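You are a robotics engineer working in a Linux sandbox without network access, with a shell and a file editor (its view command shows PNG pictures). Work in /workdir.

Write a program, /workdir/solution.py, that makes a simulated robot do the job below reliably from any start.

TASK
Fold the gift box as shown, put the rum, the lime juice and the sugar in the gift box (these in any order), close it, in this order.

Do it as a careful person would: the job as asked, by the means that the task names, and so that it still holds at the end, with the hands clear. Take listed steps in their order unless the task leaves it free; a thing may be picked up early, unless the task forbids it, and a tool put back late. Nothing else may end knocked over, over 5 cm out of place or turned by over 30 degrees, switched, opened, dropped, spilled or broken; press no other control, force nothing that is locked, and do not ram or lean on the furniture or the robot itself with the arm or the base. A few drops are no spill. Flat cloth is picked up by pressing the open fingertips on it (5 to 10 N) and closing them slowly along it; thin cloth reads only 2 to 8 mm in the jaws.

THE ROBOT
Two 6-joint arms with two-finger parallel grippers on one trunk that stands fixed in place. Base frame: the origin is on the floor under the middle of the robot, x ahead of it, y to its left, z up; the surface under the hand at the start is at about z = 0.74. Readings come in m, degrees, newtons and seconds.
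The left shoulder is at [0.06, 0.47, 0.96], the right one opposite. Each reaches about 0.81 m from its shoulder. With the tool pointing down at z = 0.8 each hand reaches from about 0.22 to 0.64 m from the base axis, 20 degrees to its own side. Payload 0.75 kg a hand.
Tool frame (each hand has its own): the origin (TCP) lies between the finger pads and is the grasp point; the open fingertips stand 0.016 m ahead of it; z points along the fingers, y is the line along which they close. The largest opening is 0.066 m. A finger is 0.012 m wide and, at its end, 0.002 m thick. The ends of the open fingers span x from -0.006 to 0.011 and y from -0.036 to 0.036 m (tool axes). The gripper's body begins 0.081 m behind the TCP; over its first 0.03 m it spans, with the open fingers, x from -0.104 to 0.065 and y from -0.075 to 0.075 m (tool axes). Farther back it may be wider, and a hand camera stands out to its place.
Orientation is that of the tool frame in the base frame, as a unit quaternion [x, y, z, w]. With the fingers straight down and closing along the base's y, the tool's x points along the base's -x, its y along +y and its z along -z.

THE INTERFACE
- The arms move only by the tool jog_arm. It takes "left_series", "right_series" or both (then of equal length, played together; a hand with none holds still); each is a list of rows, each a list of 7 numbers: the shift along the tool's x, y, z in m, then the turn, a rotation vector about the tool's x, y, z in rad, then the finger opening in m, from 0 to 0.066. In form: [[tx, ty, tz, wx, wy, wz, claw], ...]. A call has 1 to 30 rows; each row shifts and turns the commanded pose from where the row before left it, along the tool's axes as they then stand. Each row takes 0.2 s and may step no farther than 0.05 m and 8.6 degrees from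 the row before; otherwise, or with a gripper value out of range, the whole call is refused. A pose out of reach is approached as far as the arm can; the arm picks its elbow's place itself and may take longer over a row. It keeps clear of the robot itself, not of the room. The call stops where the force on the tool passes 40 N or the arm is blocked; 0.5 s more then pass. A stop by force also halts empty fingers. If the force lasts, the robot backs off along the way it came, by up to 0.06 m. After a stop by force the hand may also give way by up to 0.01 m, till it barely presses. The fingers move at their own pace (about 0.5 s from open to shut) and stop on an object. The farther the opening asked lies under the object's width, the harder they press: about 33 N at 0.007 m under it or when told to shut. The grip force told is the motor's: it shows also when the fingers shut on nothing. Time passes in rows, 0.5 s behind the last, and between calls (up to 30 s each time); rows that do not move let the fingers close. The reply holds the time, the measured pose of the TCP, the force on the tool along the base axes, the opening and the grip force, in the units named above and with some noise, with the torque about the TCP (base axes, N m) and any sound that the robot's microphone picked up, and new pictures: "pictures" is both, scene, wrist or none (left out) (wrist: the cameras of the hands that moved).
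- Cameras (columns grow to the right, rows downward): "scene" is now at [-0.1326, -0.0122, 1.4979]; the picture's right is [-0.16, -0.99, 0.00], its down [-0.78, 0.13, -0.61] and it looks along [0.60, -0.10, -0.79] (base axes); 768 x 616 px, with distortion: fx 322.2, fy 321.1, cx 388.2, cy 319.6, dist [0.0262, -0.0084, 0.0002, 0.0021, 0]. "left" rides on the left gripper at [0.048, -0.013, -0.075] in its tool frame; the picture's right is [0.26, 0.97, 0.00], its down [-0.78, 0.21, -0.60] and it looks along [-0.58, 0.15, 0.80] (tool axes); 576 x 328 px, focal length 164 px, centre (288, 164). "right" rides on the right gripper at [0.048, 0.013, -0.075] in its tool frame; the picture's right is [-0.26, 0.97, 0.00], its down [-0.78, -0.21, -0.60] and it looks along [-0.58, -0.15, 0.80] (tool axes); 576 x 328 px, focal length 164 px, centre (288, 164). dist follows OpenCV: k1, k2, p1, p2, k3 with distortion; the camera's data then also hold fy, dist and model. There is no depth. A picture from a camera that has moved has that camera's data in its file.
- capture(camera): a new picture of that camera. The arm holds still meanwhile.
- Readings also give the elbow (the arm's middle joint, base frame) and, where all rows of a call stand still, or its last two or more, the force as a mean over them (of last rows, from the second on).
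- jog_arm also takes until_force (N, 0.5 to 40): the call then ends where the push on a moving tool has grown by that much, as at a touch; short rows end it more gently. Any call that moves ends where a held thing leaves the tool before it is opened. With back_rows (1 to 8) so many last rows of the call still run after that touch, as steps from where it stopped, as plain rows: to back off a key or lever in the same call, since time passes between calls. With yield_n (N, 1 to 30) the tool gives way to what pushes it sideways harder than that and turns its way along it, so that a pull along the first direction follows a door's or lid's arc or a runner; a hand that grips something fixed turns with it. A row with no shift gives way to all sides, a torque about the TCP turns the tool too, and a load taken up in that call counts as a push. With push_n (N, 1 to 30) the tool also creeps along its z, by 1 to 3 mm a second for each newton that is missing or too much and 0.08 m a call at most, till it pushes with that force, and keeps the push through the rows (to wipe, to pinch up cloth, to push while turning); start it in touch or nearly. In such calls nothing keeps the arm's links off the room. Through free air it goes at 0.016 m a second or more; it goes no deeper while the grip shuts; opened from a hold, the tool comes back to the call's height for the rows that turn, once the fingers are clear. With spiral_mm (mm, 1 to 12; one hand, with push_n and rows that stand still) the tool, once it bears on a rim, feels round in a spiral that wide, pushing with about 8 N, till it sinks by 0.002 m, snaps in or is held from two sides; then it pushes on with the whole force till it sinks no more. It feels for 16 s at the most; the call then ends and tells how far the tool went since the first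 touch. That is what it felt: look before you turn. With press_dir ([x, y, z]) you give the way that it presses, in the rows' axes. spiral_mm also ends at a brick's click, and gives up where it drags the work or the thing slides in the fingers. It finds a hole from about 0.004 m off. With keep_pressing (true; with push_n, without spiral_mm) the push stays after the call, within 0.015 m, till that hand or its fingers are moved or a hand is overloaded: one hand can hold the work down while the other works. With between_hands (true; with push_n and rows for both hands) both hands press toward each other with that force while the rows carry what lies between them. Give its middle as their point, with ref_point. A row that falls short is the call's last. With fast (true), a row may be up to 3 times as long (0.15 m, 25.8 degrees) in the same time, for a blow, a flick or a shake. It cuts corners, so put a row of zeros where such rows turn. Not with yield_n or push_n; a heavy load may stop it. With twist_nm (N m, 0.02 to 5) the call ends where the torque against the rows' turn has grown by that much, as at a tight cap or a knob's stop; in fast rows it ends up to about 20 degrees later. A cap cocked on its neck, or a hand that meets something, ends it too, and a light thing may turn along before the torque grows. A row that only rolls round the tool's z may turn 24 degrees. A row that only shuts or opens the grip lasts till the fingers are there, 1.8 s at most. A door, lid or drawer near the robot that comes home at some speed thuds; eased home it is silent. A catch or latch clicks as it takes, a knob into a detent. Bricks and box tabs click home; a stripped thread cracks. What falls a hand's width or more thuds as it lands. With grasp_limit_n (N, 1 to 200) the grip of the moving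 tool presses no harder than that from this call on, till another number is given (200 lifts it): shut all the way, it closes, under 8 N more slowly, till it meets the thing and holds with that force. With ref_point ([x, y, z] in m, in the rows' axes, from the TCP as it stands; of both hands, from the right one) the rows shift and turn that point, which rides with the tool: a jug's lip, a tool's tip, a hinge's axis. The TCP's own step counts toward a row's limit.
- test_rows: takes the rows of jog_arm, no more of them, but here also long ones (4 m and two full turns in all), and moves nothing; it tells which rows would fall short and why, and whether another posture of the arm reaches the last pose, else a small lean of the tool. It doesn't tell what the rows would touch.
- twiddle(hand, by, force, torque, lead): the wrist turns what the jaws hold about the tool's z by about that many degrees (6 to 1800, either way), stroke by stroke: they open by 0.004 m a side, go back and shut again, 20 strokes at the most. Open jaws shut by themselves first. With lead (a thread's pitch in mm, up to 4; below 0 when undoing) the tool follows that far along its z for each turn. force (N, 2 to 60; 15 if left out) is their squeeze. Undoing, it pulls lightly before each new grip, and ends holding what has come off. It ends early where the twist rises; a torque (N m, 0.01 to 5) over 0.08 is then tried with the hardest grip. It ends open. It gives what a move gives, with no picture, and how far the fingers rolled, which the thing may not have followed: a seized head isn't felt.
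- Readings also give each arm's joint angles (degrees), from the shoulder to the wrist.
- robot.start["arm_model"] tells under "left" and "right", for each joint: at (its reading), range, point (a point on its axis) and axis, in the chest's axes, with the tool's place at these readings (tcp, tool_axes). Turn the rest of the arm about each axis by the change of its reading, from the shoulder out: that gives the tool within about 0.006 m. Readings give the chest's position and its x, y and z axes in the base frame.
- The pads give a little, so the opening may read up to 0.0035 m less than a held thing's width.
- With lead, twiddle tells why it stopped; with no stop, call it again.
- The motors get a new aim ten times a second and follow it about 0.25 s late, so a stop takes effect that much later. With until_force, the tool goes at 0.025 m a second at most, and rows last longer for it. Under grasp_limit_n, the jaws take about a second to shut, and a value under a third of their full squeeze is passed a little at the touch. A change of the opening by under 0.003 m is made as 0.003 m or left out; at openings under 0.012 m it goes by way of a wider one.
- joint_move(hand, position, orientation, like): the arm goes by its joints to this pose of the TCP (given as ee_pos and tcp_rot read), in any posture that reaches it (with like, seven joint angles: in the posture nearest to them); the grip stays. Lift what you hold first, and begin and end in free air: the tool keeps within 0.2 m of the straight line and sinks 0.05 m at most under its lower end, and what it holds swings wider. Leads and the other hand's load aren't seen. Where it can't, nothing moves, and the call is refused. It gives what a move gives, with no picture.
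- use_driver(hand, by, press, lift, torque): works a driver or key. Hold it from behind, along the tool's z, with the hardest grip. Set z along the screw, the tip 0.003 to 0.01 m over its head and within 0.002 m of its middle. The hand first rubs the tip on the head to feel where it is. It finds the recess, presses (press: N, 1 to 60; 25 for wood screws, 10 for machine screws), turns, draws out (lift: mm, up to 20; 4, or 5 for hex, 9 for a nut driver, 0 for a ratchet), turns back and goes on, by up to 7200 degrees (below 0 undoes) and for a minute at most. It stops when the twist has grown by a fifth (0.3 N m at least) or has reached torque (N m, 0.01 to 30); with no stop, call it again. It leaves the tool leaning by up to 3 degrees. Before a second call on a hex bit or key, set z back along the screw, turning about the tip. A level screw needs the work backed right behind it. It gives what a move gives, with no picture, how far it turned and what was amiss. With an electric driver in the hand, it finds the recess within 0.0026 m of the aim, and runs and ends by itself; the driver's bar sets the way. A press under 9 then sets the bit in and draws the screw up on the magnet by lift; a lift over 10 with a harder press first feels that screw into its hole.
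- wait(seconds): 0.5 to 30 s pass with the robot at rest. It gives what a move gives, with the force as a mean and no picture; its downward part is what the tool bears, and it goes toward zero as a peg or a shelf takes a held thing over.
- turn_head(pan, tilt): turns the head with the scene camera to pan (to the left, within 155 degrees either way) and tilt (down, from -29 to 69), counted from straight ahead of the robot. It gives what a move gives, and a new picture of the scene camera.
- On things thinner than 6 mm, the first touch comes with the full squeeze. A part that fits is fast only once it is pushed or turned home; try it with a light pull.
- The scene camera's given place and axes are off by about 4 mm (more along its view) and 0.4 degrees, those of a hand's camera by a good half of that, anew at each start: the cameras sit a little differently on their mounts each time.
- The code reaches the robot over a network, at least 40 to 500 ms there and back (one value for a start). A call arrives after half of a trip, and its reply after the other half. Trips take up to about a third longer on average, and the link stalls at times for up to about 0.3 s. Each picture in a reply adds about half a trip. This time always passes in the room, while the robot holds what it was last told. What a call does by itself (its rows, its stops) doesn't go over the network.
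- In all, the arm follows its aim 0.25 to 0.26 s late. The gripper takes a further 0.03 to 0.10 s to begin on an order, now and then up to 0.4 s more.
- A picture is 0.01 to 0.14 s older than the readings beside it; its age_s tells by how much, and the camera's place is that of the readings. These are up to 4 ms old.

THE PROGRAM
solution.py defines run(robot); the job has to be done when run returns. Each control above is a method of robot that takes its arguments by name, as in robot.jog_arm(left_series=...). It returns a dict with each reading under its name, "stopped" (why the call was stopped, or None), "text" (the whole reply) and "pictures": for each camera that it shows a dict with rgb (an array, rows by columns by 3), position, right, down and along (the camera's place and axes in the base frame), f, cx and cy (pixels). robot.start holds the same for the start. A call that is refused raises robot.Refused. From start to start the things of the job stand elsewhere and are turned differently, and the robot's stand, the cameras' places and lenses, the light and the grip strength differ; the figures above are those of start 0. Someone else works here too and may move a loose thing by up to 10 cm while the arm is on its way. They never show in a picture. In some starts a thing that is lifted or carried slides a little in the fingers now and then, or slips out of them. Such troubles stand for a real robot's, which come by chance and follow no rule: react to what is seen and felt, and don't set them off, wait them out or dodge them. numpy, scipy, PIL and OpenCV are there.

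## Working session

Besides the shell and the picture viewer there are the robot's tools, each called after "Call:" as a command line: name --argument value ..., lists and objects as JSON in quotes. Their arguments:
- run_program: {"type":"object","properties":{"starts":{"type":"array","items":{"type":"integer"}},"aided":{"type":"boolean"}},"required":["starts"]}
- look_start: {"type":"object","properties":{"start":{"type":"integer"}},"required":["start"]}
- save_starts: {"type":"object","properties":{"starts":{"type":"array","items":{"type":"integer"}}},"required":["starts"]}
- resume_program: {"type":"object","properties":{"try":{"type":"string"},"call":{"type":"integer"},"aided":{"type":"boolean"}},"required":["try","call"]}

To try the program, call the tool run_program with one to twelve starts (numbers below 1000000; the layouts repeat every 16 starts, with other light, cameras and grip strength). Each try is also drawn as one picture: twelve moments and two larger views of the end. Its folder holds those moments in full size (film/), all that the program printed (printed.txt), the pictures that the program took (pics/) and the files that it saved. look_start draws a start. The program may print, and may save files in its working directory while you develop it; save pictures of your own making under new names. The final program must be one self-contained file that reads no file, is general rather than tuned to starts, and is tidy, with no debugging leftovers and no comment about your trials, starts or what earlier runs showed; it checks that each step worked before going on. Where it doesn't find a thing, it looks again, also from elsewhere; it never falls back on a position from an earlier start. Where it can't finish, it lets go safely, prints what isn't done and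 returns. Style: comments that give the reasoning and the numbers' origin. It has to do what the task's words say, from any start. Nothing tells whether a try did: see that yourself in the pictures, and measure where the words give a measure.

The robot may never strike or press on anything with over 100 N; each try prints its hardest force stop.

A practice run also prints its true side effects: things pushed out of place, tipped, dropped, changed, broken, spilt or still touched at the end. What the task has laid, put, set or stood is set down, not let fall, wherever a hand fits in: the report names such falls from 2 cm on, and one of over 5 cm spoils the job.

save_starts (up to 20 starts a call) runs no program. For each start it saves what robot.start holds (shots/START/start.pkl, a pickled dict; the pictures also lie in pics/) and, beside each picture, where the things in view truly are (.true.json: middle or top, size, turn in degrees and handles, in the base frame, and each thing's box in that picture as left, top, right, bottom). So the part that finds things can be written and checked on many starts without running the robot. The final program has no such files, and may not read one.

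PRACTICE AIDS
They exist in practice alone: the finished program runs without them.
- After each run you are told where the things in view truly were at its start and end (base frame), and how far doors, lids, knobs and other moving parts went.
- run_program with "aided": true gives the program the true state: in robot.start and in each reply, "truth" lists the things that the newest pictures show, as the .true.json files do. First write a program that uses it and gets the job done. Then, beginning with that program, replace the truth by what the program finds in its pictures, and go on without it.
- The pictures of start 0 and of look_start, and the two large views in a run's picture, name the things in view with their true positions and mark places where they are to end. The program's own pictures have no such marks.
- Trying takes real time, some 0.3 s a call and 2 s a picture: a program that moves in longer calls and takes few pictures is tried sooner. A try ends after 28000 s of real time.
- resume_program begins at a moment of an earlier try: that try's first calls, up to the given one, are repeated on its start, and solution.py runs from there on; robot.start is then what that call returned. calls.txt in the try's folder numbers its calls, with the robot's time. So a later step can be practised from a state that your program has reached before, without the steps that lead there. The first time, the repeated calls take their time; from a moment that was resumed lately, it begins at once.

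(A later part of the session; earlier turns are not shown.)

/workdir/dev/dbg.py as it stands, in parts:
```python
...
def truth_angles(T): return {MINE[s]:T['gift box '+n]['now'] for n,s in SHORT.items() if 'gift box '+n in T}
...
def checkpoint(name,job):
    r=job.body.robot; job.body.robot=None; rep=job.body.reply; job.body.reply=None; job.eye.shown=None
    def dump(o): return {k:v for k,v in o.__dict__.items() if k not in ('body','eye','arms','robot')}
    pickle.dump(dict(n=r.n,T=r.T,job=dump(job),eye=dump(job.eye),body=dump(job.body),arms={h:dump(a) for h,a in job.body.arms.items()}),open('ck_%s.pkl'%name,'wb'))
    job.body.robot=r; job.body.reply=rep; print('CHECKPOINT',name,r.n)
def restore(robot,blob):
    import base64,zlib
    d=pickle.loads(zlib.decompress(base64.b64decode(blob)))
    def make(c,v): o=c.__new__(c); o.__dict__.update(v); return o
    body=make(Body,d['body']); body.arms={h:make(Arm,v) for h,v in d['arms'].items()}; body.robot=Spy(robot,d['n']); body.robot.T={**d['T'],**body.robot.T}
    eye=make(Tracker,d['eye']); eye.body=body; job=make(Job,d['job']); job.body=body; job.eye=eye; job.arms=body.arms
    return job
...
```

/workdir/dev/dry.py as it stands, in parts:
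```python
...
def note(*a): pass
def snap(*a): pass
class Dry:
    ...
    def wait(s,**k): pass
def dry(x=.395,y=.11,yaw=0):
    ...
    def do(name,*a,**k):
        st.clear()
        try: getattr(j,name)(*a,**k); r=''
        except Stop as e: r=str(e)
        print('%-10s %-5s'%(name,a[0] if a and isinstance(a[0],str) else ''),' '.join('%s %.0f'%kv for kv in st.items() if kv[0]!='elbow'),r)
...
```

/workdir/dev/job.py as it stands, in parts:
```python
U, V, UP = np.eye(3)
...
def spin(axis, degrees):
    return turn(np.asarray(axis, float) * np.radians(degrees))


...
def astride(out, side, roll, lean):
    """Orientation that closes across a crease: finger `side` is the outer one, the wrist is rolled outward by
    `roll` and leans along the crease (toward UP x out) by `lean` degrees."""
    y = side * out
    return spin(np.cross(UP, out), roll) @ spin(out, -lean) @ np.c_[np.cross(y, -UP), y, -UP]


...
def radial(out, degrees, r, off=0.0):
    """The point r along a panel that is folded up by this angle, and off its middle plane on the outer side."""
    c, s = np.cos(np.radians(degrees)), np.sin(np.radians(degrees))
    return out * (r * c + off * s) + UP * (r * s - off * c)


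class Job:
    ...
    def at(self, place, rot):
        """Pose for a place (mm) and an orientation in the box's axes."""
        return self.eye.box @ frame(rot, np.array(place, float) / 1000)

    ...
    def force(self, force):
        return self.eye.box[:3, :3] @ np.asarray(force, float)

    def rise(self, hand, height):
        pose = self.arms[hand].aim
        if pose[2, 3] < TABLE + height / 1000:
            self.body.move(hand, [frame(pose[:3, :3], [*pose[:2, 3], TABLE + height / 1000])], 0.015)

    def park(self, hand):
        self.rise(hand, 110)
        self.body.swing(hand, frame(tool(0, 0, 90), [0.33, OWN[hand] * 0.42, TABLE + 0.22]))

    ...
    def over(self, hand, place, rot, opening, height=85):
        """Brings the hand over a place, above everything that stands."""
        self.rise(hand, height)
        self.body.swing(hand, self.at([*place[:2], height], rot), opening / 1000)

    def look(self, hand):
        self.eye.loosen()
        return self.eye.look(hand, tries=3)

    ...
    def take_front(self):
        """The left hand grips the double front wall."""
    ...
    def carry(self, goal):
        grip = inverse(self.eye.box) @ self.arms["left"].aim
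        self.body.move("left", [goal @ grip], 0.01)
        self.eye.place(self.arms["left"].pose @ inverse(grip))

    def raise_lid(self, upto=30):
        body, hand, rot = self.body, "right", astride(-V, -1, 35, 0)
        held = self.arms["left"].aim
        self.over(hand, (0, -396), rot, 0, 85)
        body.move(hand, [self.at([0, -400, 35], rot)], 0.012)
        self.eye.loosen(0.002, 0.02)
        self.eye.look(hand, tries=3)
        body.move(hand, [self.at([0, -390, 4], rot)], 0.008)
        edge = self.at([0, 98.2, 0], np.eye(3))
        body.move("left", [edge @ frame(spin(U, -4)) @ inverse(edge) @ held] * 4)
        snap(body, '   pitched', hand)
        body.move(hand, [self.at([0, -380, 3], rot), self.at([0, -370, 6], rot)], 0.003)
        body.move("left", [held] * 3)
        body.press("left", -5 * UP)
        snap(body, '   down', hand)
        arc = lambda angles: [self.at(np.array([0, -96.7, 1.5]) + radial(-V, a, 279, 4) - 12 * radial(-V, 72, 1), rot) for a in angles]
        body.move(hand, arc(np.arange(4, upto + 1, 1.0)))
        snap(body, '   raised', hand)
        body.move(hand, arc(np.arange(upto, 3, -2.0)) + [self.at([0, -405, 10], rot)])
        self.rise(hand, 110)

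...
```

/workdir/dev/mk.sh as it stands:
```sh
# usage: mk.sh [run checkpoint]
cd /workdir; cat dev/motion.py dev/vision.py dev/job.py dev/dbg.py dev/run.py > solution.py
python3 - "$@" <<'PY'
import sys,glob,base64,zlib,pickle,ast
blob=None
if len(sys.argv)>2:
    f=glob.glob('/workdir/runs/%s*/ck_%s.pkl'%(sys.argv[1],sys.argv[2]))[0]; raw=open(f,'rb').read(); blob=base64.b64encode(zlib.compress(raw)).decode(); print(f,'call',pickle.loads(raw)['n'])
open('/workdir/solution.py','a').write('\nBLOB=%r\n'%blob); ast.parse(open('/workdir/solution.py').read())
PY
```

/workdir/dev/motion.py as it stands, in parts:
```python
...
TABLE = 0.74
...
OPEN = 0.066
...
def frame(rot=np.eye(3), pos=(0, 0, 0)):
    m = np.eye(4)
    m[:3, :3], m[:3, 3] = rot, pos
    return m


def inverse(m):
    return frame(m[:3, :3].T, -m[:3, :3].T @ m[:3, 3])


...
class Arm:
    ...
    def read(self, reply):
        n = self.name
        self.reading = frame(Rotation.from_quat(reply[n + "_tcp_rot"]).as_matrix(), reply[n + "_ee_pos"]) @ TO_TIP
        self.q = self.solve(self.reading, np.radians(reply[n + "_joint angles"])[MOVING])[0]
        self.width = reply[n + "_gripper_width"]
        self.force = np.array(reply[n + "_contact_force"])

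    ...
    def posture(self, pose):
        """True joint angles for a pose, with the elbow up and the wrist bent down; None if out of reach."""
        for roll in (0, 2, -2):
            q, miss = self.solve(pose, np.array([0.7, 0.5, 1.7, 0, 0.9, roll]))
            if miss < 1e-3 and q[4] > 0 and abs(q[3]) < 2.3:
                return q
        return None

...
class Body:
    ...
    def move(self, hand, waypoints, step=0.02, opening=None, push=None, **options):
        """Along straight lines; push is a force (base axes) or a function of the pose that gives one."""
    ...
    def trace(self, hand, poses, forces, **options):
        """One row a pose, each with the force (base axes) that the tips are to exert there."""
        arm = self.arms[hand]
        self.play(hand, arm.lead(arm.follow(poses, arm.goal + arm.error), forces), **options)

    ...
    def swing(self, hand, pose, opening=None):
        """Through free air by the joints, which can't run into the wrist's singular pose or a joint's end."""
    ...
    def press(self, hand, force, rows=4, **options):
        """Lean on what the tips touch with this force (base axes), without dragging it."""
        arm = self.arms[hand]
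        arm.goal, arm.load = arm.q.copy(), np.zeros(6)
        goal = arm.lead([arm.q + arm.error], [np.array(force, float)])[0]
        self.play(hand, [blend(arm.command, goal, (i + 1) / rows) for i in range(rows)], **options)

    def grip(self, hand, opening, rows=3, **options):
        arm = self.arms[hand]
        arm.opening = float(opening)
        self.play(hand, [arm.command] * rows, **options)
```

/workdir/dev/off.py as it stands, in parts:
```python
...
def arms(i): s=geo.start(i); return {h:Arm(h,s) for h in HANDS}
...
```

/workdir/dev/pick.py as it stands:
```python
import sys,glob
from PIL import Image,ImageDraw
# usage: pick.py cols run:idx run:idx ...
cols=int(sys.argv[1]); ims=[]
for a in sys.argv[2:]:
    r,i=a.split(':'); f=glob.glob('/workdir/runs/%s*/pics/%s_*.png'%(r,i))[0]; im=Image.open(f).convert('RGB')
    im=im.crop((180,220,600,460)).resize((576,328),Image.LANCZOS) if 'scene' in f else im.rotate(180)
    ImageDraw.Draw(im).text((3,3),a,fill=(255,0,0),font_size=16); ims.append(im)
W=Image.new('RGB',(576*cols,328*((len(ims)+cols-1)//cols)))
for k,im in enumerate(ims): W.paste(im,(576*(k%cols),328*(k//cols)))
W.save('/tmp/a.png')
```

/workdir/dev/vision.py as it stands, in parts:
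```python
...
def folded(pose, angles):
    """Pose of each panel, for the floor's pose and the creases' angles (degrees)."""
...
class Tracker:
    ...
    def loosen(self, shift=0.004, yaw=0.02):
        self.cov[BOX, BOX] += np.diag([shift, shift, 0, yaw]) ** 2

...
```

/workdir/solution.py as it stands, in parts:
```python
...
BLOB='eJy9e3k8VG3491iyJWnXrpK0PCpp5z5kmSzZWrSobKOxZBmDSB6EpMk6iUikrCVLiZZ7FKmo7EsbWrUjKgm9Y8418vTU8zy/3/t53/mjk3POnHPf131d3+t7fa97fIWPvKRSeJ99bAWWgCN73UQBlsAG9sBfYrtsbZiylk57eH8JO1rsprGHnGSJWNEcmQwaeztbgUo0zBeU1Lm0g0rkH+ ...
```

```bash
cd /workdir; cp dev/job.py dev/job_v058.py; python3 - <<'E'
s=open('dev/job.py').read()
i=s.index('    def raise_lid(')
s=s[:i]+'''    def on(self, panel, spot, rot, **angles):
        """Pose that rides on a panel, given in the flat blank's coordinates (mm), for these changed angles."""
        angles = {**self.eye.angles, **{name.replace("_", " "): a for name, a in angles.items()}}
        return folded(self.eye.box, angles)[panel] @ frame(rot, np.array(spot, float) / 1000)

    def raise_lid(self, upto=105):
        body, hand, rot = self.body, "right", astride(-V, -1, 35, 0)
        held = self.arms["left"].aim
        self.over(hand, (0, -396), rot, 0, 85)
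        body.move(hand, [self.at([0, -400, 35], rot)], 0.012)
        self.eye.loosen(0.002, 0.02)
        self.eye.look(hand, tries=3)
        body.move(hand, [self.at([0, -390, 4], rot)], 0.008)
        edge = self.at([0, 98.2, 0], np.eye(3))
        body.move("left", [edge @ frame(spin(U, -5)) @ inverse(edge) @ held] * 4)
        body.move(hand, [self.at([0, -380, 3], rot), self.at([0, -368, 6], rot)], 0.003)
        body.move("left", [held] * 3)
        body.press("left", -5 * UP)
        snap(body, '   down', hand)

        def pose(a):
            tip = np.array([0, -149.6, 1.5]) + radial(-V, a, 226, 3) - np.interp(a, [5, 30, 90], [12, 20, 25]) * radial(-V, max(a, 72), 1)
            return self.at(tip, astride(-V, -1, np.interp(a, [50, 105], [35, 15]), 0))

        for part in np.array_split(np.arange(5, upto + 1, 2.0), 3):
            body.move(hand, [pose(a) for a in part])
            snap(body, '   at %d' % part[-1], hand)
        body.move(hand, [pose(a) for a in np.arange(upto, 35, -5.0)])
        body.move(hand, [frame(pos=self.force([0, -0.04, 0.03])) @ self.arms[hand].aim])
        snap(body, '   raised', hand)

    def fold_wing(self, su, upto=115):
        body, hand, wing = self.body, "right", ("far" if su > 0 else "near") + " wing"
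        square = np.c_[-su * U, su * UP, V]
        rot = spin(UP, su * 12) @ square
        pose = lambda a, back=0: self.on(wing, [su * 120, -302 - back, 1.5], rot, **{wing: a})
        body.swing(hand, pose(0, 110), 0.05)
        self.eye.loosen(0.002, 0.01)
        self.eye.look(hand, tries=3)
        body.move(hand, [pose(0)], 0.012)
        body.grip(hand, 0, 4, grasp_limit_n=200)
        note('wing', self.arms[hand].width * 1000)
        body.move(hand, [pose(a) for a in np.arange(5, upto + 1, 5)])
        snap(body, '   rolled', hand)
        body.move(hand, [pose(a) for a in np.arange(upto, 54, -6)])
        body.grip(hand, 0.03, 2)
        body.move(hand, [pose(55, 35)], 0.012)
        snap(body, '   free', hand)
        jaws = lambda out, up, back=0: self.on("lid", [su * (87.2 + out), -298 - back, 1.5 + up], square)
        body.move(hand, [jaws(48, 5, 40), jaws(48, 5)], 0.012, opening=0.056)
        body.move(hand, [jaws(0, 7), jaws(-18, 3)], 0.005)
        snap(body, '   pushed', hand)
        body.move(hand, [jaws(-26, 3)], 0.004, opening=0.03)
        body.move(hand, [jaws(-30, 2)] * 4, 0.004, opening=0)
        note('flat', self.arms[hand].width * 1000)
        snap(body, '   flat', hand)
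        body.move(hand, [jaws(-20, 5), jaws(10, 5), jaws(40, 5)], 0.008, opening=0.056)
        body.move(hand, [jaws(40, 5, 110)], 0.02)
        snap(body, '   done', hand)

    def fold_flap(self, upto=105):
        body, hand, rot = self.body, "right", np.c_[U, -UP, V]
        pose = lambda a, lid, back=0: self.on("flap", [0, -360 - back, 1.5], rot, flap=a, lid=lid)
        body.swing(hand, pose(self.eye.angles["flap"], self.eye.angles["lid"], 50), 0.05)
        self.eye.loosen(0.002, 0.01)
        self.eye.look(hand, tries=3)
        start, lid = self.eye.angles["flap"], self.eye.angles["lid"]
        body.move(hand, [pose(start, lid)], 0.012)
        body.grip(hand, 0, 4, grasp_limit_n=200)
        note('flap', self.arms[hand].width * 1000)
        path = lambda angles: [pose(a, np.interp(a, [start, 80], [lid, 22])) for a in angles]
        body.move(hand, path(np.arange(start, upto + 1, 4)))
        snap(body, '   rolled', hand)
        body.move(hand, path(np.arange(upto, 49, -5)))
        body.grip(hand, 0.03, 2)
        body.move(hand, [self.arms[hand].aim @ frame(pos=[0, 0, -0.04])], 0.012)
        snap(body, '   free', hand)
        self.eye.look(hand)
        jaws = lambda ahead, up: self.on("lid", [0, -332.6 + ahead, 1.5 + up], rot)
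        body.move(hand, [jaws(-55, 5), jaws(-30, 2)], 0.012, opening=0.056)
        body.move(hand, [jaws(0, 7), jaws(22, 3)], 0.005)
        snap(body, '   pushed', hand)
        body.move(hand, [jaws(30, 3)], 0.004, opening=0.03)
        body.move(hand, [jaws(34, 2)] * 4, 0.004, opening=0)
        note('flat', self.arms[hand].width * 1000)
        snap(body, '   flat', hand)
'''
open('dev/job.py','w').write(s)
E
cat > /tmp/d.py <<'E'
exec(open('/workdir/dev/dry.py').read())
for x,y in ((.362,.088),(.37,.15),(.40,.10),(.44,.1)):
    print(x,y); j=dry(x,y,0); j.eye.angles={'far side':90,'near side':90,'flap':0,'lid':0}
    j.do('take_front'); j.do('raise_lid'); j.eye.angles['lid']=50
    j.do('fold_wing',1); j.do('fold_wing',-1); j.do('fold_flap')
E
python3 /tmp/d.py
```

```text
0.362 0.088
take_front       hands 461 table 118 plate 127 -card -396 straight 102 J5 47 limit 40 
raise_lid        hands 123 table 39 plate 118 -card -432 straight 67 J5 37 limit 39 
fold_wing        hands 222 table 139 plate 155 -card -518 straight 77 J5 43 limit 32 
fold_wing        hands 340 table 223 plate 125 -card -429 straight 93 J5 32 limit 26 the right hand can't reach [ 0.2 -0.2  0.9]
fold_flap        hands 179 table 124 plate 79 -card -337 straight 83 J5 38 limit 1 
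0.37 0.15
take_front       hands 522 table 118 plate 135 -card -404 straight 110 J5 43 limit 45 
raise_lid        hands 123 table 39 plate 124 -card -440 straight 39 J5 34 limit 23 
fold_wing        hands 222 table 139 plate 160 -card -526 straight 64 J5 43 limit 25 
fold_wing        hands 333 table 223 plate 125 -card -437 straight 86 J5 24 limit 38 the right hand can't reach [ 0.2 -0.1  0.9]
fold_flap        hands 179 table 124 plate 87 -card -345 straight 63 J5 31 limit 10 
0.4 0.1
take_front       hands 474 table 118 plate 159 -card -434 straight 96 J5 49 limit 38 
raise_lid        hands 123 table 39 plate 137 -card -470 straight 53 J5 39 limit 31 
fold_wing        hands 222 table 139 plate 192 -card -556 straight 62 J5 47 limit 24 
fold_wing        hands 342 table 223 plate 125 -card -468 straight 82 J5 33 limit 19 the right hand can't reach [ 0.3 -0.2  0.9]
fold_flap        hands 179 table 124 plate 117 -card -375 straight 71 J5 38 limit 5 
0.44 0.1
take_front       hands 478 table 118 plate 171 -card -474 straight 87 J5 54 limit 33 
raise_lid        hands 123 table 39 plate 148 -card -510 straight 36 J5 42 limit 22 
fold_wing        hands 222 table 139 plate 230 -card -596 straight 42 J5 52 limit 14 
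fold_wing        hands 346 table 223 plate 125 -card -511 straight 68 J5 36 limit 13 the right hand can't reach [ 0.3 -0.2  0.9]
fold_flap        hands 179 table 124 plate 134 -card -415 straight 60 J5 41 limit 7 
```

```bash
cd /workdir; cat > /tmp/d.py <<'E'
exec(open('/workdir/dev/dry.py').read())
for x,y in ((.362,.088),(.40,.10)):
  j=dry(x,y,0); j.eye.angles={'far side':90,'near side':90,'flap':0,'lid':50}; arm=j.arms['right']
  for su in (1,-1):
    for sx in (1,-1):
        wing=("far" if su > 0 else "near") + " wing"
        square = np.c_[-su*sx * U, su*sx * UP, V]; rot = spin(UP, su * 12) @ square
        print(x,su,sx)
        for a in (0,55,115):
            q=arm.posture(j.on(wing,[su*120,-302,1.5],rot,**{wing:a})); print('   ',a,None if q is None else np.degrees(q))
E
python3 /tmp/d.py
```

```text
0.362 1 1
    0 [20.5 38.3 79.2 45.4 68.4 -3.7]
    55 [ 27.3  32.8  80.5  33.9  63.1 -45. ]
    115 [  32.7   21.5   99.1   31.8   43.  -101. ]
0.362 1 -1
    0 [  20.5   38.3   79.3   45.4   68.3 -183.7]
    55 [ 27.3  32.8  80.6  34.   63.  135. ]
    115 [32.7 21.5 99.1 31.9 43.  78.9]
0.362 -1 1
    0 [ 51.9  -2.6 146.6 105.9  13.5 134.6]
    55 [ 52.7  -0.4 132.2  32.1  22.8 -96.9]
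    115 [ 42.7   7.9 119.9  38.3  42.1 -50.8]
0.362 -1 -1
    0 [ 51.9  -2.6 146.6 105.5  13.5 -45. ]
    55 [ 52.7  -0.4 132.2  32.4  22.9  82.8]
    115 [ 42.7   7.9 119.9  38.4  42.  129.1]
0.4 1 1
    0 [20.3 46.1 64.4 43.7 73.5  1.4]
    55 [ 26.5  40.7  66.4  32.4  68.8 -41.8]
    115 [ 31.4  27.9  88.3  29.9  47.3 -99.2]
0.4 1 -1
    0 [  20.3   46.1   64.5   43.7   73.4 -178.7]
    55 [ 26.5  40.6  66.5  32.4  68.7 138.1]
    115 [31.4 27.9 88.3 30.1 47.3 80.7]
0.4 -1 1
    0 [ 46.9   2.5 139.8  93.7  16.2 143.1]
    55 [  48.5    4.9  125.2   33.2   26.  -101.1]
    115 [ 40.1  13.6 111.5  36.7  45.5 -50.8]
0.4 -1 -1
    0 [ 46.8   2.5 139.8  93.4  16.2 -36.6]
    55 [ 48.5   4.9 125.2  33.5  26.   78.6]
    115 [ 40.1  13.6 111.6  36.9  45.4 129.1]
```

```bash
cd /workdir; python3 - <<'E'
s=open('dev/job.py').read()
s=s.replace('''        square = np.c_[-su * U, su * UP, V]
        rot = spin(UP, su * 12) @ square
''','''        square = np.c_[-U, UP, V]
        rot = spin(UP, 12 * (su > 0)) @ square
''').replace('"right", np.c_[U, -UP, V]','"right", np.c_[-U, UP, V]')
open('dev/job.py','w').write(s)
E
cat > /tmp/d.py <<'E'
exec(open('/workdir/dev/dry.py').read())
for x,y in ((.362,.088),(.37,.15),(.40,.10),(.44,.1)):
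    print(x,y); j=dry(x,y,0); j.eye.angles={'far side':90,'near side':90,'flap':0,'lid':0}
    j.do('take_front'); j.do('raise_lid'); j.eye.angles['lid']=50
    j.do('fold_wing',1); j.do('fold_wing',-1); j.do('fold_flap')
E
python3 /tmp/d.py
cat > dev/run.py <<'E'
def run(robot):
    j=restore(robot,BLOB); b=j.body
    try:
        b.grip('right',0.035); j.park('right')
        j.take_front(); j.carry(frame(np.eye(3),[.375,.11,TABLE])); snap(b)
        j.raise_lid(); snap(b); checkpoint('up',j)
        for su in (1,-1):
            j.eye.angles.update(truth_angles(b.robot.T))
            j.fold_wing(su); snap(b); checkpoint('wing%d'%su,j)
        j.eye.angles.update(truth_angles(b.robot.T))
        j.fold_flap(); snap(b); checkpoint('flap',j)
    except Stop as e: print(e); snap(b,'','right'); snap(b)
E
sh dev/mk.sh 057 front
```

```text
0.362 0.088
take_front       hands 461 table 118 plate 127 -card -396 straight 102 J5 47 limit 40 
raise_lid        hands 123 table 39 plate 118 -card -432 straight 67 J5 37 limit 39 
fold_wing        hands 222 table 139 plate 155 -card -518 straight 77 J5 43 limit 32 
fold_wing        hands 267 table 141 plate 46 -card -409 straight 98 J5 27 limit 34 
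fold_flap        hands 179 table 124 plate 127 -card -382 straight 83 J5 40 limit 32 
0.37 0.15
take_front       hands 522 table 118 plate 135 -card -404 straight 110 J5 43 limit 45 
raise_lid        hands 123 table 39 plate 124 -card -440 straight 39 J5 34 limit 23 
fold_wing        hands 222 table 139 plate 160 -card -526 straight 64 J5 43 limit 25 
fold_wing        hands 267 table 141 plate 46 -card -418 straight 90 J5 23 limit 44 
fold_flap        hands 179 table 124 plate 133 -card -390 straight 63 J5 37 limit 21 
0.4 0.1
take_front       hands 474 table 118 plate 159 -card -434 straight 96 J5 49 limit 38 
raise_lid        hands 123 table 39 plate 137 -card -470 straight 53 J5 39 limit 31 
fold_wing        hands 222 table 139 plate 192 -card -556 straight 62 J5 47 limit 24 
fold_wing        hands 267 table 141 plate 61 -card -449 straight 86 J5 30 limit 42 
fold_flap        hands 179 table 124 plate 134 -card -420 straight 71 J5 43 limit 26 
0.44 0.1
take_front       hands 478 table 118 plate 171 -card -474 straight 87 J5 54 limit 33 
raise_lid        hands 123 table 39 plate 148 -card -510 straight 36 J5 42 limit 22 
fold_wing        hands 222 table 139 plate 230 -card -596 straight 42 J5 52 limit 14 
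fold_wing        hands 267 table 141 plate 72 -card -497 straight 72 J5 34 limit 38 
fold_flap        hands 179 table 124 plate 144 -card -460 straight 60 J5 46 limit 20 
/workdir/runs/057_start9/ck_front.pkl call 281
```

Call:
resume_program --try "057_start9" --call 281 --aided true

```text
start 9: the program ran to its end; ended at 689 s after 86 calls; force stops 1, the hardest at 41 N; side effects: kit box front is still touched; kit box inner is still touched; kit box lid is still touched; picture: runs/059_start9/film.png
truly, at the start (base frame, m): gift box middle [0.406, 0.096, 0.741], turned 180.0 degrees; rum middle [0.667, 0.404, 0.751], turned 123.0 degrees; gift box inside top [0.405, 0.094, 0.743], turned 180.0 degrees; lime juice middle [0.609, -0.444, 0.75], turned 69.0 degrees; sugar middle [0.325, -0.393, 0.751], turned -136.0 degrees; gift box front wall middle [0.406, 0.219, 0.741], turned to -0.0 degrees (shut 90.0, open 0.0); gift box wall top middle [0.407, 0.249, 0.741], turned to -0.0 degrees (shut 90.0, open 0.0); gift box right front ear middle [0.288, 0.219, 0.741], turned to -0.0 degrees (shut 90.0, open 0.0); gift box inner wall middle [0.407, 0.278, 0.741], turned to -0.0 degrees (shut 90.0, open 0.0); gift box right side middle [0.287, 0.097, 0.741], turned to 0.0 degrees (shut 90.0, open 0.0); gift box left front ear middle [0.524, 0.217, 0.741], turned to -0.0 degrees (shut 90.0, open 0.0); gift box right lid wing middle [0.296, -0.148, 0.741], turned to 0.0 degrees (shut 90.0, open 0.0); gift box left side middle [0.524, 0.095, 0.741], turned to 0.0 degrees (shut 90.0, open 0.0); gift box lid middle [0.404, -0.145, 0.741], turned to 0.0 degrees (shut 90.0, open 0.0); gift box right back ear middle [0.287, -0.026, 0.741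], turned to 0.0 degrees (shut 90.0, open 0.0); gift box back wall middle [0.405, -0.027, 0.741], turned to -0.0 degrees (shut 90.0, open 0.0)
truly, at the end (base frame, m): gift box middle [0.381, 0.126, 0.741], turned -178.0 degrees; rum middle [0.667, 0.404, 0.751], turned 123.0 degrees; gift box inside top [0.381, 0.125, 0.743], turned -178.0 degrees; lime juice middle [0.609, -0.444, 0.75], turned 69.0 degrees; sugar middle [0.325, -0.393, 0.751], turned -136.0 degrees; gift box wall top middle [0.378, 0.219, 0.795], turned to 81.9 degrees (shut 90.0, open 0.0); gift box inner wall middle [0.378, 0.216, 0.769], turned to 98.6 degrees (shut 90.0, open 0.0); gift box front wall middle [0.378, 0.223, 0.768], turned to 90.4 degrees (shut 90.0, open 0.0); gift box lid flap middle [0.391, -0.171, 0.872], turned to 52.0 degrees (shut 90.0, open 0.0); gift box lid middle [0.389, -0.097, 0.796], turned to 36.4 degrees (shut 90.0, open 0.0); gift box left side middle [0.473, 0.13, 0.768], turned to 88.9 degrees (shut 90.0, open 0.0); gift box right side middle [0.29, 0.123, 0.768], turned to 89.9 degrees (shut 90.0, open 0.0); gift box left lid wing middle [0.488, -0.086, 0.811], turned to 52.4 degrees (shut 90.0, open 0.0); gift box right lid wing middle [0.288, -0.094, 0.811], turned to 49.2 degrees (shut 90.0, open 0.0); gift box left back ear middle [0.448, 0.028, 0.769], turned to 75.4 degrees (shut 90.0, open 0.0); gift box right back ear middle [0.321, 0.023, 0.768], turned to 74.7 degrees (shut 90.0, open 0.0)
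truly, parts that move: gift box front wall turns from 90 (shut) to 0 (open) degrees: -0 at the start, -0 to 90.5 on the way, 90.4 at the end; gift box wall top turns from 90 (shut) to 0 (open) degrees: -0 at the start, -0 to 81.9 on the way, 81.9 at the end; gift box right front ear turns from 90 (shut) to 0 (open) degrees: -0 at the start, -0 to 89.8 on the way, 89.6 at the end; gift box inner wall turns from 90 (shut) to 0 (open) degrees: -0 at the start, -0 to 99.4 on the way, 98.6 at the end; gift box right side turns from 90 (shut) to 0 (open) degrees: 0 at the start, 0 to 90.1 on the way, 89.9 at the end; gift box left front ear turns from 90 (shut) to 0 (open) degrees: -0 at the start, -0 to 90 on the way, 90 at the end; gift box right lid wing turns from 90 (shut) to 0 (open) degrees: 0 at the start, -0.2 to 112.7 on the way, 49.2 at the end; gift box left side turns from 90 (shut) to 0 (open) degrees: 0 at the start, 0 to 88.9 on the way, 88.9 at the end
1 IW99 fFE90 fBE76 FL3 fS89 nS90 LID34
   at 71 #304 box [0.375, 0.114, 0.741] 180.0 t0 FW90 WT81 IW99 fBE76 nBE75 FL2 fS89 nS90 LID62
   at 105 #306 box [0.375, 0.114, 0.741] 180.0 t0 FW90 WT81 IW99 fBE76 nBE75 FL2 fS89 nS90 LID96
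   raised #309 box [0.375, 0.114, 0.741] 180.0 t0 FW90 WT81 IW99 fBE76 nBE75 FL1 fS89 nS90 LID37
 #310 box [0.375, 0.114, 0.741] 180.0 t0 FW90 WT81 IW99 fBE76 nBE75 FL1 fS89 nS90 LID37
CHECKPOINT up 310
   look ('right', 223, 255, 1.3, True) err [ 2.1 -4.4] 0.2
   wing 1.7
   rolled #316 box [0.375, 0.113, 0.742] 180.0 t0 FW90 WT81 IW99 fBE75 nBE75 FL1 fS89 nS90 fW113 LID36
   free #320 box [0.374, 0.113, 0.742] 180.0 t0 FW90 WT81 IW99 fBE75 nBE75 FL1 fS89 nS90 fW56 LID32
   pushed #323 box [0.374, 0.113, 0.742] 180.0 t0 FW90 WT82 IW99 fFE90 fBE75 FL1 fS89 nS90 fW56 LID32
   flat 1.7
   flat #326 box [0.374, 0.113, 0.742] 180.0 t0 FW90 WT82 IW99 fFE90 fBE75 FL1 fS89 nS90 fW56 LID38
   done #329 box [0.374, 0.113, 0.742] 180.0 t0 FW90 WT82 IW99 fFE90 fBE75 nBE75 FL1 fS89 nS90 fW52 LID36
 #330 box [0.374, 0.113, 0.742] 180.0 t0 FW90 WT82 IW99 fFE90 fBE75 nBE75 FL1 fS89 nS90 fW52
CHECKPOINT wing1 330
   wing 1.7
   rolled #336 box [0.374, 0.112, 0.742] 180.0 t0 FW90 WT82 IW99 nFE90 nBE75 FL-10 fS89 nS90 fW52 nW113 LID35
   free #340 box [0.374, 0.112, 0.742] -180.0 t0 FW90 WT82 IW99 fBE75 nBE75 FL-1 fS89 nS90 nW56 LID33
   pushed #343 box [0.374, 0.112, 0.742] -180.0 t0 FW90 WT82 IW99 nBE75 FL-1 fS89 nS90 fW52 nW56 LID33
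   flat 1.7
   flat #346 box [0.374, 0.112, 0.742] -180.0 t0 FW90 WT82 IW99 nBE75 FL-1 fS89 nS90 fW52 nW56 LID37
   done #349 box [0.374, 0.112, 0.742] -180.0 t0 FW90 WT82 IW99 fBE75 nBE75 FL-1 fS89 nS90 nW49 LID36
 #350 box [0.374, 0.112, 0.742] -180.0 t0 FW90 WT82 IW99 fBE75 nBE75 FL-1 fS89 nS90 nW49 LID36
CHECKPOINT wing-1 350
   flap 1.7
   rolled #356 box [0.375, 0.113, 0.742] -179.0 t0 FW90 WT82 IW99 fBE75 FL101 fS89 nS90 fW52 nW49 LID24 BW-1
   free #360 box [0.374, 0.113, 0.742] -180.0 t0 FW90 WT82 IW99 fFE90 fBE75 FL50 fS89 nS90 fW52 nW49 LID28
   pushed #364 box [0.378, 0.118, 0.741] -178.0 t0 FW90 WT82 IW99 fBE75 nBE75 FL52 fS89 nS90 fW52 nW49 LID41
stopped in row 2 (right hand): the force on the tool passed its limit at 41 N (the readings are from after the stop); the commanded pose is now the measured one
 #366 box [0.381, 0.126, 0.741] -178.0 t0 FW90 WT82 IW99 fBE75 nBE75 FL52 fS89 nS90 fW52 nW49 LID36
 #367 box [0.381, 0.126, 0.741] -178.0 t0 FW90 WT82 IW99 fBE75 nBE75 FL52 fS89 nS90 fW52 nW49 LID36
```

```bash
cd /workdir; ls runs/059*/pics | tr '\n' ' '; python3 dev/pick.py 3 059:316 059:320 059:323 059:326 059:336 059:340 059:356 059:360 059:364
```

```text
338_scene.json 338_scene.png 344_left.json 344_left.png 348_scene.json 348_scene.png 351_right.json 351_right.png 357_right.json 357_right.png 359_right.json 359_right.png 361_right.json 361_right.png 363_right.json 363_right.png 367_right.json 367_right.png 368_scene.json 368_scene.png 370_right.json 370_right.png 374_right.json 374_right.png 378_right.json 378_right.png 381_right.json 381_right.png 384_right.json 384_right.png 388_right.json 388_right.png 389_scene.json 389_scene.png 391_right.json 391_right.png 395_right.json 395_right.png 399_right.json 399_right.png 402_right.json 402_right.png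 405_right.json 405_right.png 409_right.json 409_right.png 410_scene.json 410_scene.png 412_right.json 412_right.png 416_right.json 416_right.png 420_right.json 420_right.png 421_right.json 421_right.png 424_right.json 424_right.png 426_right.json 426_right.png 427_scene.json 427_scene.png Traceback (most recent call last):
  File "/workdir/dev/pick.py", line 6, in <module>
    r,i=a.split(':'); f=glob.glob('/workdir/runs/%s*/pics/%s_*.png'%(r,i))[0]; im=Image.open(f).convert('RGB')
                        ~~~~~~~~~~~~~~~~~~~~~~~~~~~~~~~~~~~~~~~~~~~~~~~~~~^^^
IndexError: list index out of range
```

View /tmp/a.png

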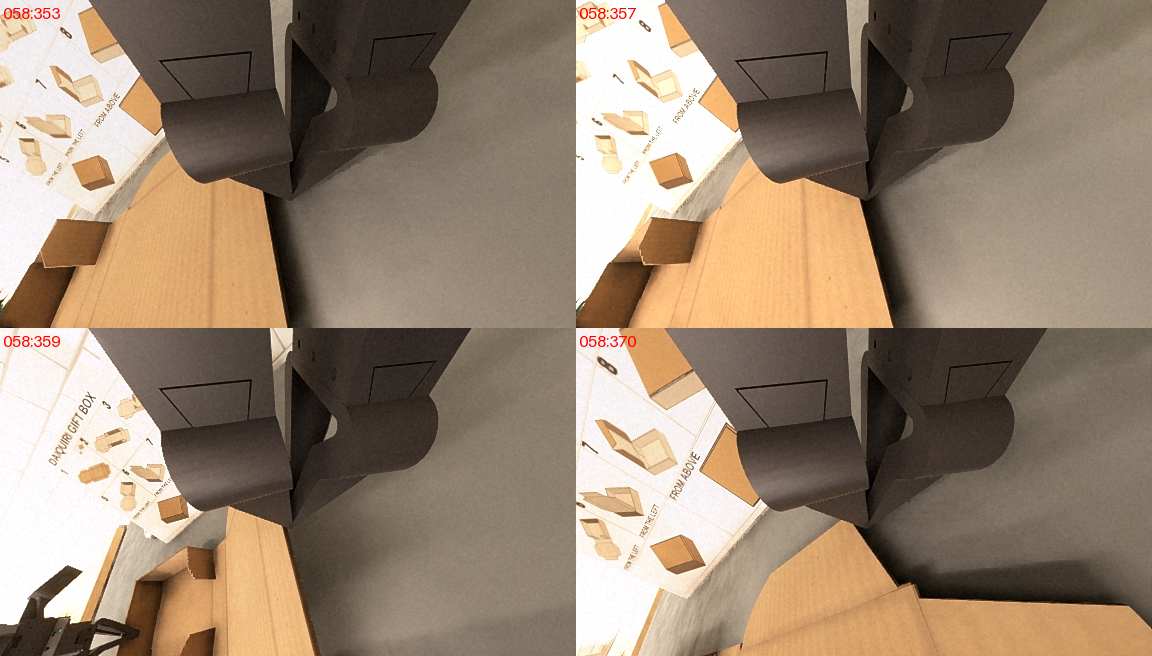

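```bash
cd /workdir; tail -8 runs/059*/calls.txt | cut -c1-150; cat > dev/pick.py <<'E'
import sys,glob,re
from PIL import Image,ImageDraw
# usage: pick.py cols run:call run:call ...   (call numbers as in calls.txt; run:all for every picture)
cols=int(sys.argv[1]); ims=[]
def table(r):
    d=glob.glob('/workdir/runs/%s*'%r.split('/')[0])[int(r.split('/')[1]) if '/' in r else 0]; pics=sorted(glob.glob(d+'/pics/*.png'),key=lambda f:int(f.split('/')[-1].split('_')[0]))
    calls=[int(re.match(r'\s*(\d+)',l).group(1)) for l in open(d+'/calls.txt') if re.match(r'\s*\d+',l) and ('capture' in l or 'turn_head' in l)]
    n=min(len(pics),len(calls)); return dict(zip(calls[-n:],pics[-n:]))
for a in sys.argv[2:]:
    r,i=a.split(':'); t=table(r)
    for c in (t if i=='all' else map(int,i.split(','))):
        f=t[c]; im=Image.open(f).convert('RGB')
        im=im.crop((150,170,620,438)).resize((576,328),Image.LANCZOS) if 'scene' in f else im.rotate(180)
        ImageDraw.Draw(im).text((3,3),'%s:%d'%(r,c),fill=(255,0,0),font_size=16); ims.append(im)
W=Image.new('RGB',(576*cols,328*((len(ims)+cols-1)//cols)))
for k,im in enumerate(ims): W.paste(im,(576*(k%cols),328*(k//cols)))
W.save('/tmp/a.png')
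E
python3 dev/pick.py 3 059:316,320,323,326,336,340,356,360,364
```

```text
360 681.0 s capture
361 681.2 s capture
362 684.5 s jog_arm
363 687.5 s jog_arm
364 687.7 s capture
365 688.8 s jog_arm
366 689.0 s capture
367 689.2 s capture
```

View /tmp/a.png

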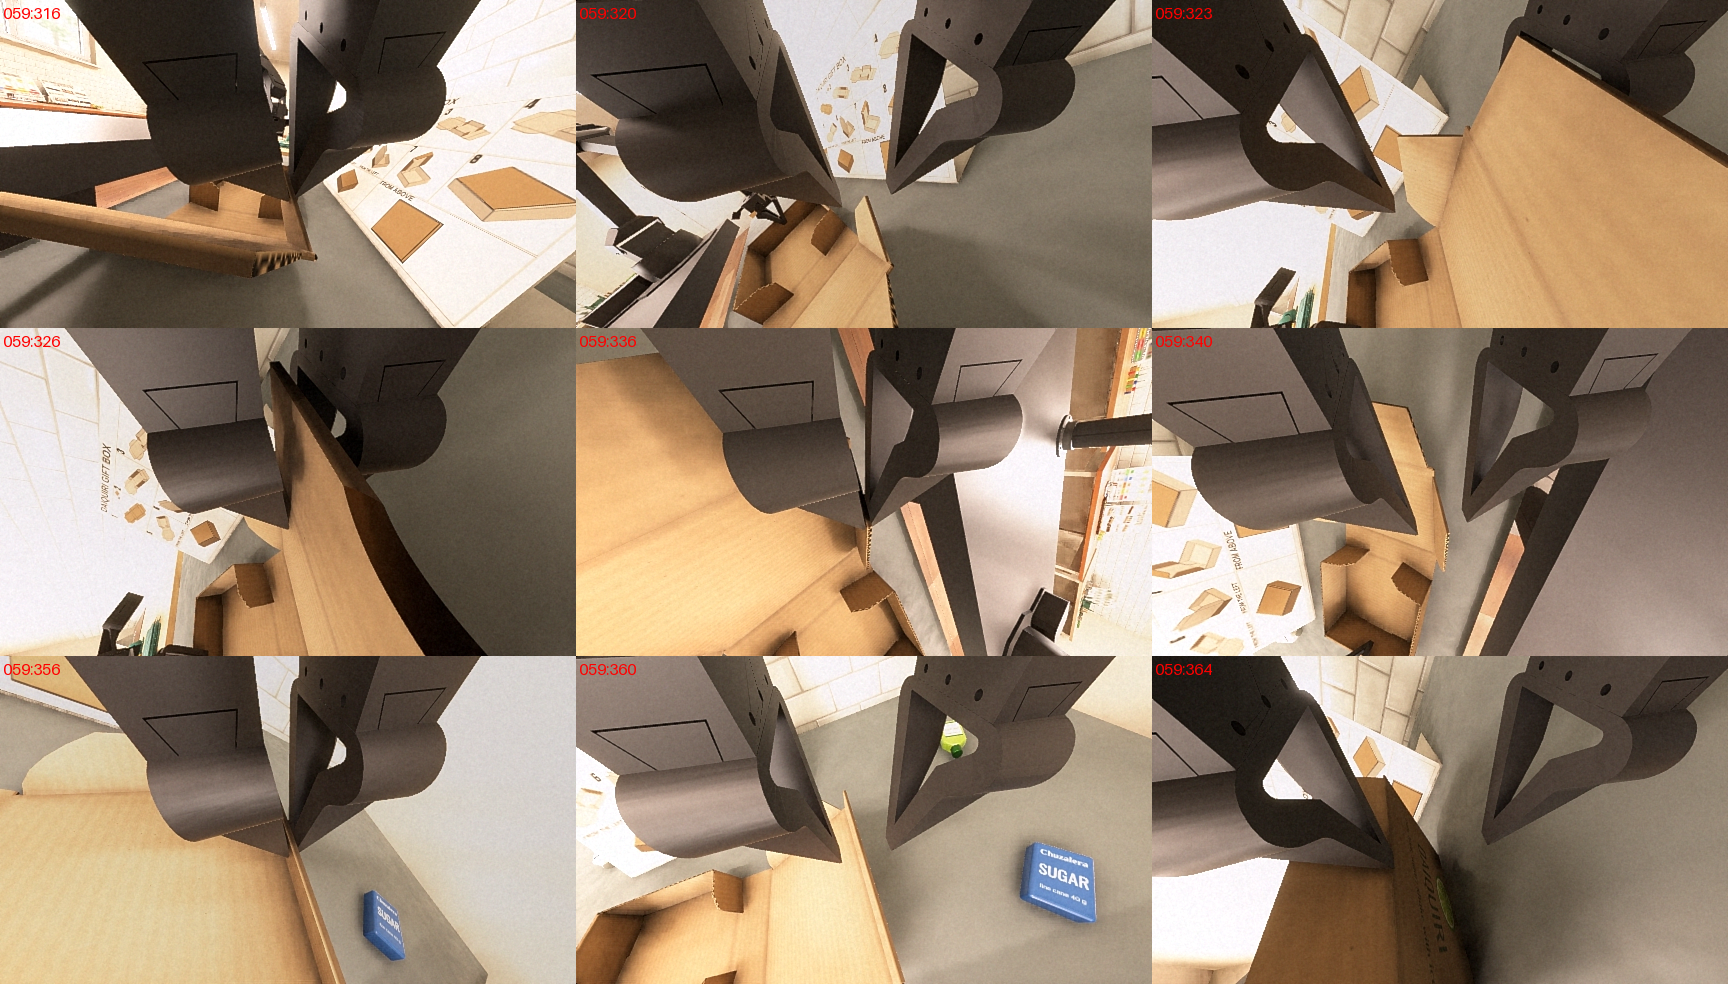

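```bash
cd /workdir; python3 - <<'E'
s=open('dev/job.py').read()
i=s.index('    def fold_wing(')
s=s[:i]+'''    def fold_wing(self, su, upto=115, tilt=0, dwell=2):
        body, hand, wing = self.body, "right", ("far" if su > 0 else "near") + " wing"
        rot = spin(UP, su * tilt) @ np.c_[-U, UP, V]
        pose = lambda a, back=0: self.on(wing, [su * 121, -304, 1.5] - back * rot[:, 2], rot, **{wing: a})
        body.swing(hand, pose(self.eye.angles[wing], 110), 0.05)
        self.eye.loosen(0.002, 0.01)
        self.eye.look(hand, tries=3)
        start = self.eye.angles[wing]
        body.move(hand, [pose(start)], 0.012)
        body.grip(hand, 0, 4, grasp_limit_n=200)
        note('wing', self.arms[hand].width * 1000)
        body.move(hand, [pose(a) for a in np.arange(start, upto + 1, 5)])
        body.robot.wait(seconds=dwell)
        snap(body, '   rolled', hand)
        rest = 0.55 * (upto - 12)
        body.move(hand, [pose(a) for a in np.arange(upto, rest, -6)])
        body.grip(hand, 0.03, 2)
        body.move(hand, [pose(rest, 110)], 0.015)
        snap(body, '   free', hand)

    def fold_flap(self, upto=110, dwell=20):
        body, hand, rot = self.body, "right", np.c_[-U, UP, V]
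        pose = lambda a, lid, back=0: self.on("flap", [0, -360 - back, 1.5], rot, flap=a, lid=lid)
        body.swing(hand, pose(self.eye.angles["flap"], self.eye.angles["lid"], 50), 0.05)
        self.eye.loosen(0.002, 0.01)
        self.eye.look(hand, tries=3)
        start, lid = self.eye.angles["flap"], self.eye.angles["lid"]
        body.move(hand, [pose(start, lid)], 0.012)
        body.grip(hand, 0, 4, grasp_limit_n=200)
        note('flap', self.arms[hand].width * 1000)
        body.move(hand, [pose(a, np.interp(a, [start, 80], [lid, 2])) for a in np.arange(start, upto + 1, 4)])
        snap(body, '   rolled', hand)
        body.move(hand, [pose(a, 2) for a in np.arange(upto, 84, -5)])
        # The outer finger stays on the flap while the inner one lifts away.
        crease = np.array([0, -332.6, 1.5])
        rot = astride(-V, -1, -8, 0)

        def swept(angle, opening):
            tip = crease + radial(-V, angle, 44 - 11, 1.5)
            return self.at(tip + opening / 2 * rot[:, 1], rot)

        body.move(hand, [swept(88, 3)], 0.004)
        body.move(hand, [swept(92, 66)], 0.011, opening=OPEN)
        snap(body, '   open', hand)
        push = lambda a: self.force(radial(-V, a + 90, 1.2 + a / 40))
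        angles = np.arange(92, 178, 3)
        body.trace(hand, [swept(a, 66) for a in angles], [push(a) for a in angles])
        snap(body, '   flat', hand)
        body.robot.wait(seconds=dwell)
        body.move(hand, [swept(a, 66) for a in np.arange(175, 89, -8)])
        self.rise(hand, 160)
        snap(body, '   free', hand)
'''
open('dev/job.py','w').write(s)
E
cat > /tmp/d.py <<'E'
exec(open('/workdir/dev/dry.py').read())
for x,y in ((.375,.11),):
    print(x,y); j=dry(x,y,0); j.eye.angles={'far side':90,'near side':90,'flap':0,'lid':36,'far wing':52,'near wing':49}
    j.do('take_front'); 
    j.do('fold_wing',1,140,25); j.do('fold_wing',-1,140,25); j.do('fold_flap')
E
python3 /tmp/d.py
```

```text
0.375 0.11
take_front       hands 483 table 118 plate 140 -card -409 straight 103 J5 46 limit 41 
fold_wing        hands 245 table 131 plate 124 -card -486 straight 60 J5 19 limit 28 
fold_wing        hands 272 table 131 plate 45 -card -400 straight 77 J5 5 limit 33 
fold_flap        hands 192 table 84 plate 103 -card -429 straight 90 J5 37 limit 30 
```

```bash
cd /workdir; sed -i 's/rot = astride(-V, -1, -8, 0)/rot = astride(-V, -1, 3, 0)/' dev/job.py; cat > /tmp/d.py <<'E'
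exec(open('/workdir/dev/dry.py').read())
for x,y,yaw,lid in ((.375,.11,0,36),(.375,.11,0,55),(.42,.16,0,36),(.42,.16,0,55),(.40,.16,-20,45)):
  j=dry(x,y,yaw); j.eye.angles={'far side':90,'near side':90,'flap':0,'lid':lid}; arm=j.arms['right']
  for su in (-1,):
    for tilt in (10,25):
        wing=("far" if su > 0 else "near") + " wing"
        rot = spin(UP, su * tilt) @ np.c_[-U, UP, V]
        print(x,y,yaw,lid,tilt,end=': ')
        for a,back in ((0,110),(0,0),(50,110),(50,0),(140,0)):
            q=arm.posture(j.on(wing,[su*120,-302,1.5]-back*rot[:,2],rot,**{wing:a})); print(None if q is None else np.degrees(q[3:]).round(),end=' ')
        print()
E
python3 /tmp/d.py
```

```text
0.375 0.11 0 36 10: [ 91.  44. -52.] None [66. 40. 32.] [104.  28.  -0.] [ 73.  47. 108.] 
0.375 0.11 0 36 25: None None [18. 25. 94.] [78.  6. 35.] [ 51.  57. 129.] 
0.375 0.11 0 55 10: [26. 33. 34.] [52. 14. 10.] [16. 46. 95.] [21. 28. 91.] [ 36.  48. 157.] 
0.375 0.11 0 55 25: [-35.  24. 107.] [-101.   10.  171.] [-11.  54. 127.] [-13.  36. 129.] [ 28.  67. 164.] 
0.42 0.16 0 36 10: [ 99.  39. -53.] [127.  36. -73.] [68. 36. 34.] [95. 26. 11.] [ 69.  47. 118.] 
0.42 0.16 0 36 25: None None [21. 23. 91.] [48.  9. 65.] [ 49.  61. 137.] 
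0.42 0.16 0 55 10: [27. 32. 33.] [42. 17. 19.] [16. 48. 95.] [19. 32. 92.] [ 33.  53. 163.] 
0.42 0.16 0 55 25: [-30.  20.  98.] [-76.   8. 143.] [ -9.  56. 122.] [-11.  40. 123.] [ 27.  75. 169.] 
0.4 0.16 -20 45 10: [-68.  24. 170.] None [-25.  28. 170.] [-42.  14. 186.] [ 59.  18. 162.] 
0.4 0.16 -20 45 25: [-69.  48. 182.] [-89.  37. 195.] [-28.  52. 176.] [-34.  36. 180.] [  44.   39. -186.] 
```

```bash
cd /workdir; python3 - <<'E'
s=open('dev/job.py').read()
i=s.index('    def fold_flap(')
j=s.index('        snap(body, \'   rolled\', hand)',i)
s=s[:i]+'''    def flap_pose(self, back_wall, lid, flap, back=0):
        return self.on("flap", [0, -358 - back, 1.5], np.c_[-U, UP, V], back_wall=back_wall, lid=lid, flap=flap)

    def take_flap(self):
        body, hand = self.body, "right"
        now = lambda: np.array([self.eye.angles.get(name, 0) for name in ("back wall", "lid", "flap")])
        body.swing(hand, self.flap_pose(*now(), 55), 0.05)
        self.eye.loosen(0.002, 0.01)
        self.eye.look(hand, tries=3)
        body.move(hand, [self.flap_pose(*now())], 0.012)
        body.grip(hand, 0, 4, grasp_limit_n=200)
        note('flap', self.arms[hand].width * 1000)
        return now()

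    def lead_flap(self, *stations):
        for a, b in zip(stations, stations[1:]):
            steps = np.linspace(a, b, int(np.abs(np.subtract(a, b)).max() / 3) + 2)[1:]
            self.body.move("right", [self.flap_pose(*step) for step in steps])
            snap(self.body, '   led %s %s' % (b, self.arms["right"].force), "right")

    def raise_back(self):
        self.lead_flap(self.take_flap(), (0, 70, 0), (45, 45, 0), (90, 25, 0), (45, 35, 0))
        self.body.grip("right", 0.03, 2)
        self.body.move("right", [self.flap_pose(45, 35, 0, 50)], 0.015)

    def fold_flap(self, upto=110, dwell=20):
        body, hand = self.body, "right"
        self.lead_flap(self.take_flap(), (10, 30, 50), (0, 2, upto), (0, 2, 85))
        pose = None
'''+s[j:]
s=s.replace('''        pose = None
        snap(body, '   rolled', hand)
        body.move(hand, [pose(a, 2) for a in np.arange(upto, 84, -5)])
''','')
open('dev/job.py','w').write(s)
E
cat > /tmp/d.py <<'E'
exec(open('/workdir/dev/dry.py').read())
for x,y in ((.375,.11),):
    print(x,y); j=dry(x,y,0); j.eye.angles={'far side':90,'near side':90,'flap':0,'lid':36,'far wing':0,'near wing':0}
    j.do('take_front'); j.do('raise_back'); j.eye.angles.update({'back wall':40,'lid':35})
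    j.do('fold_wing',1,140,20); j.do('fold_wing',-1,140,20); j.do('fold_flap')
E
python3 /tmp/d.py
cat > dev/run.py <<'E'
def run(robot):
    j=restore(robot,BLOB); b=j.body
    def true(): snap(b); j.eye.angles.update(truth_angles(b.robot.T))
    try:
        true(); j.raise_back(); true(); checkpoint('back',j)
        for su in (1,-1):
            j.fold_wing(su,140,20); true(); checkpoint('wing%d'%su,j)
        j.fold_flap(); true(); checkpoint('flap',j)
    except Stop as e: print(e); snap(b,'','right'); snap(b)
E
sh dev/mk.sh 059 up
```

```text
0.375 0.11
take_front       hands 483 table 118 plate 140 -card -409 straight 103 J5 46 limit 41 
raise_back       hands 142 table 120 plate 124 -card -392 straight 30 J5 47 limit 21 the right hand can't reach [ 0.4 -0.   1. ]
fold_wing         the right hand can't reach [ 0.5 -0.1  1. ]
fold_wing        hands 146 table 238 plate 140 -card -254 straight 38 J5 46 limit 6 
fold_flap        hands 196 table 93 plate 140 -card -424 straight 51 J5 42 limit 25 
/workdir/runs/059_start9/ck_up.pkl call 310
```

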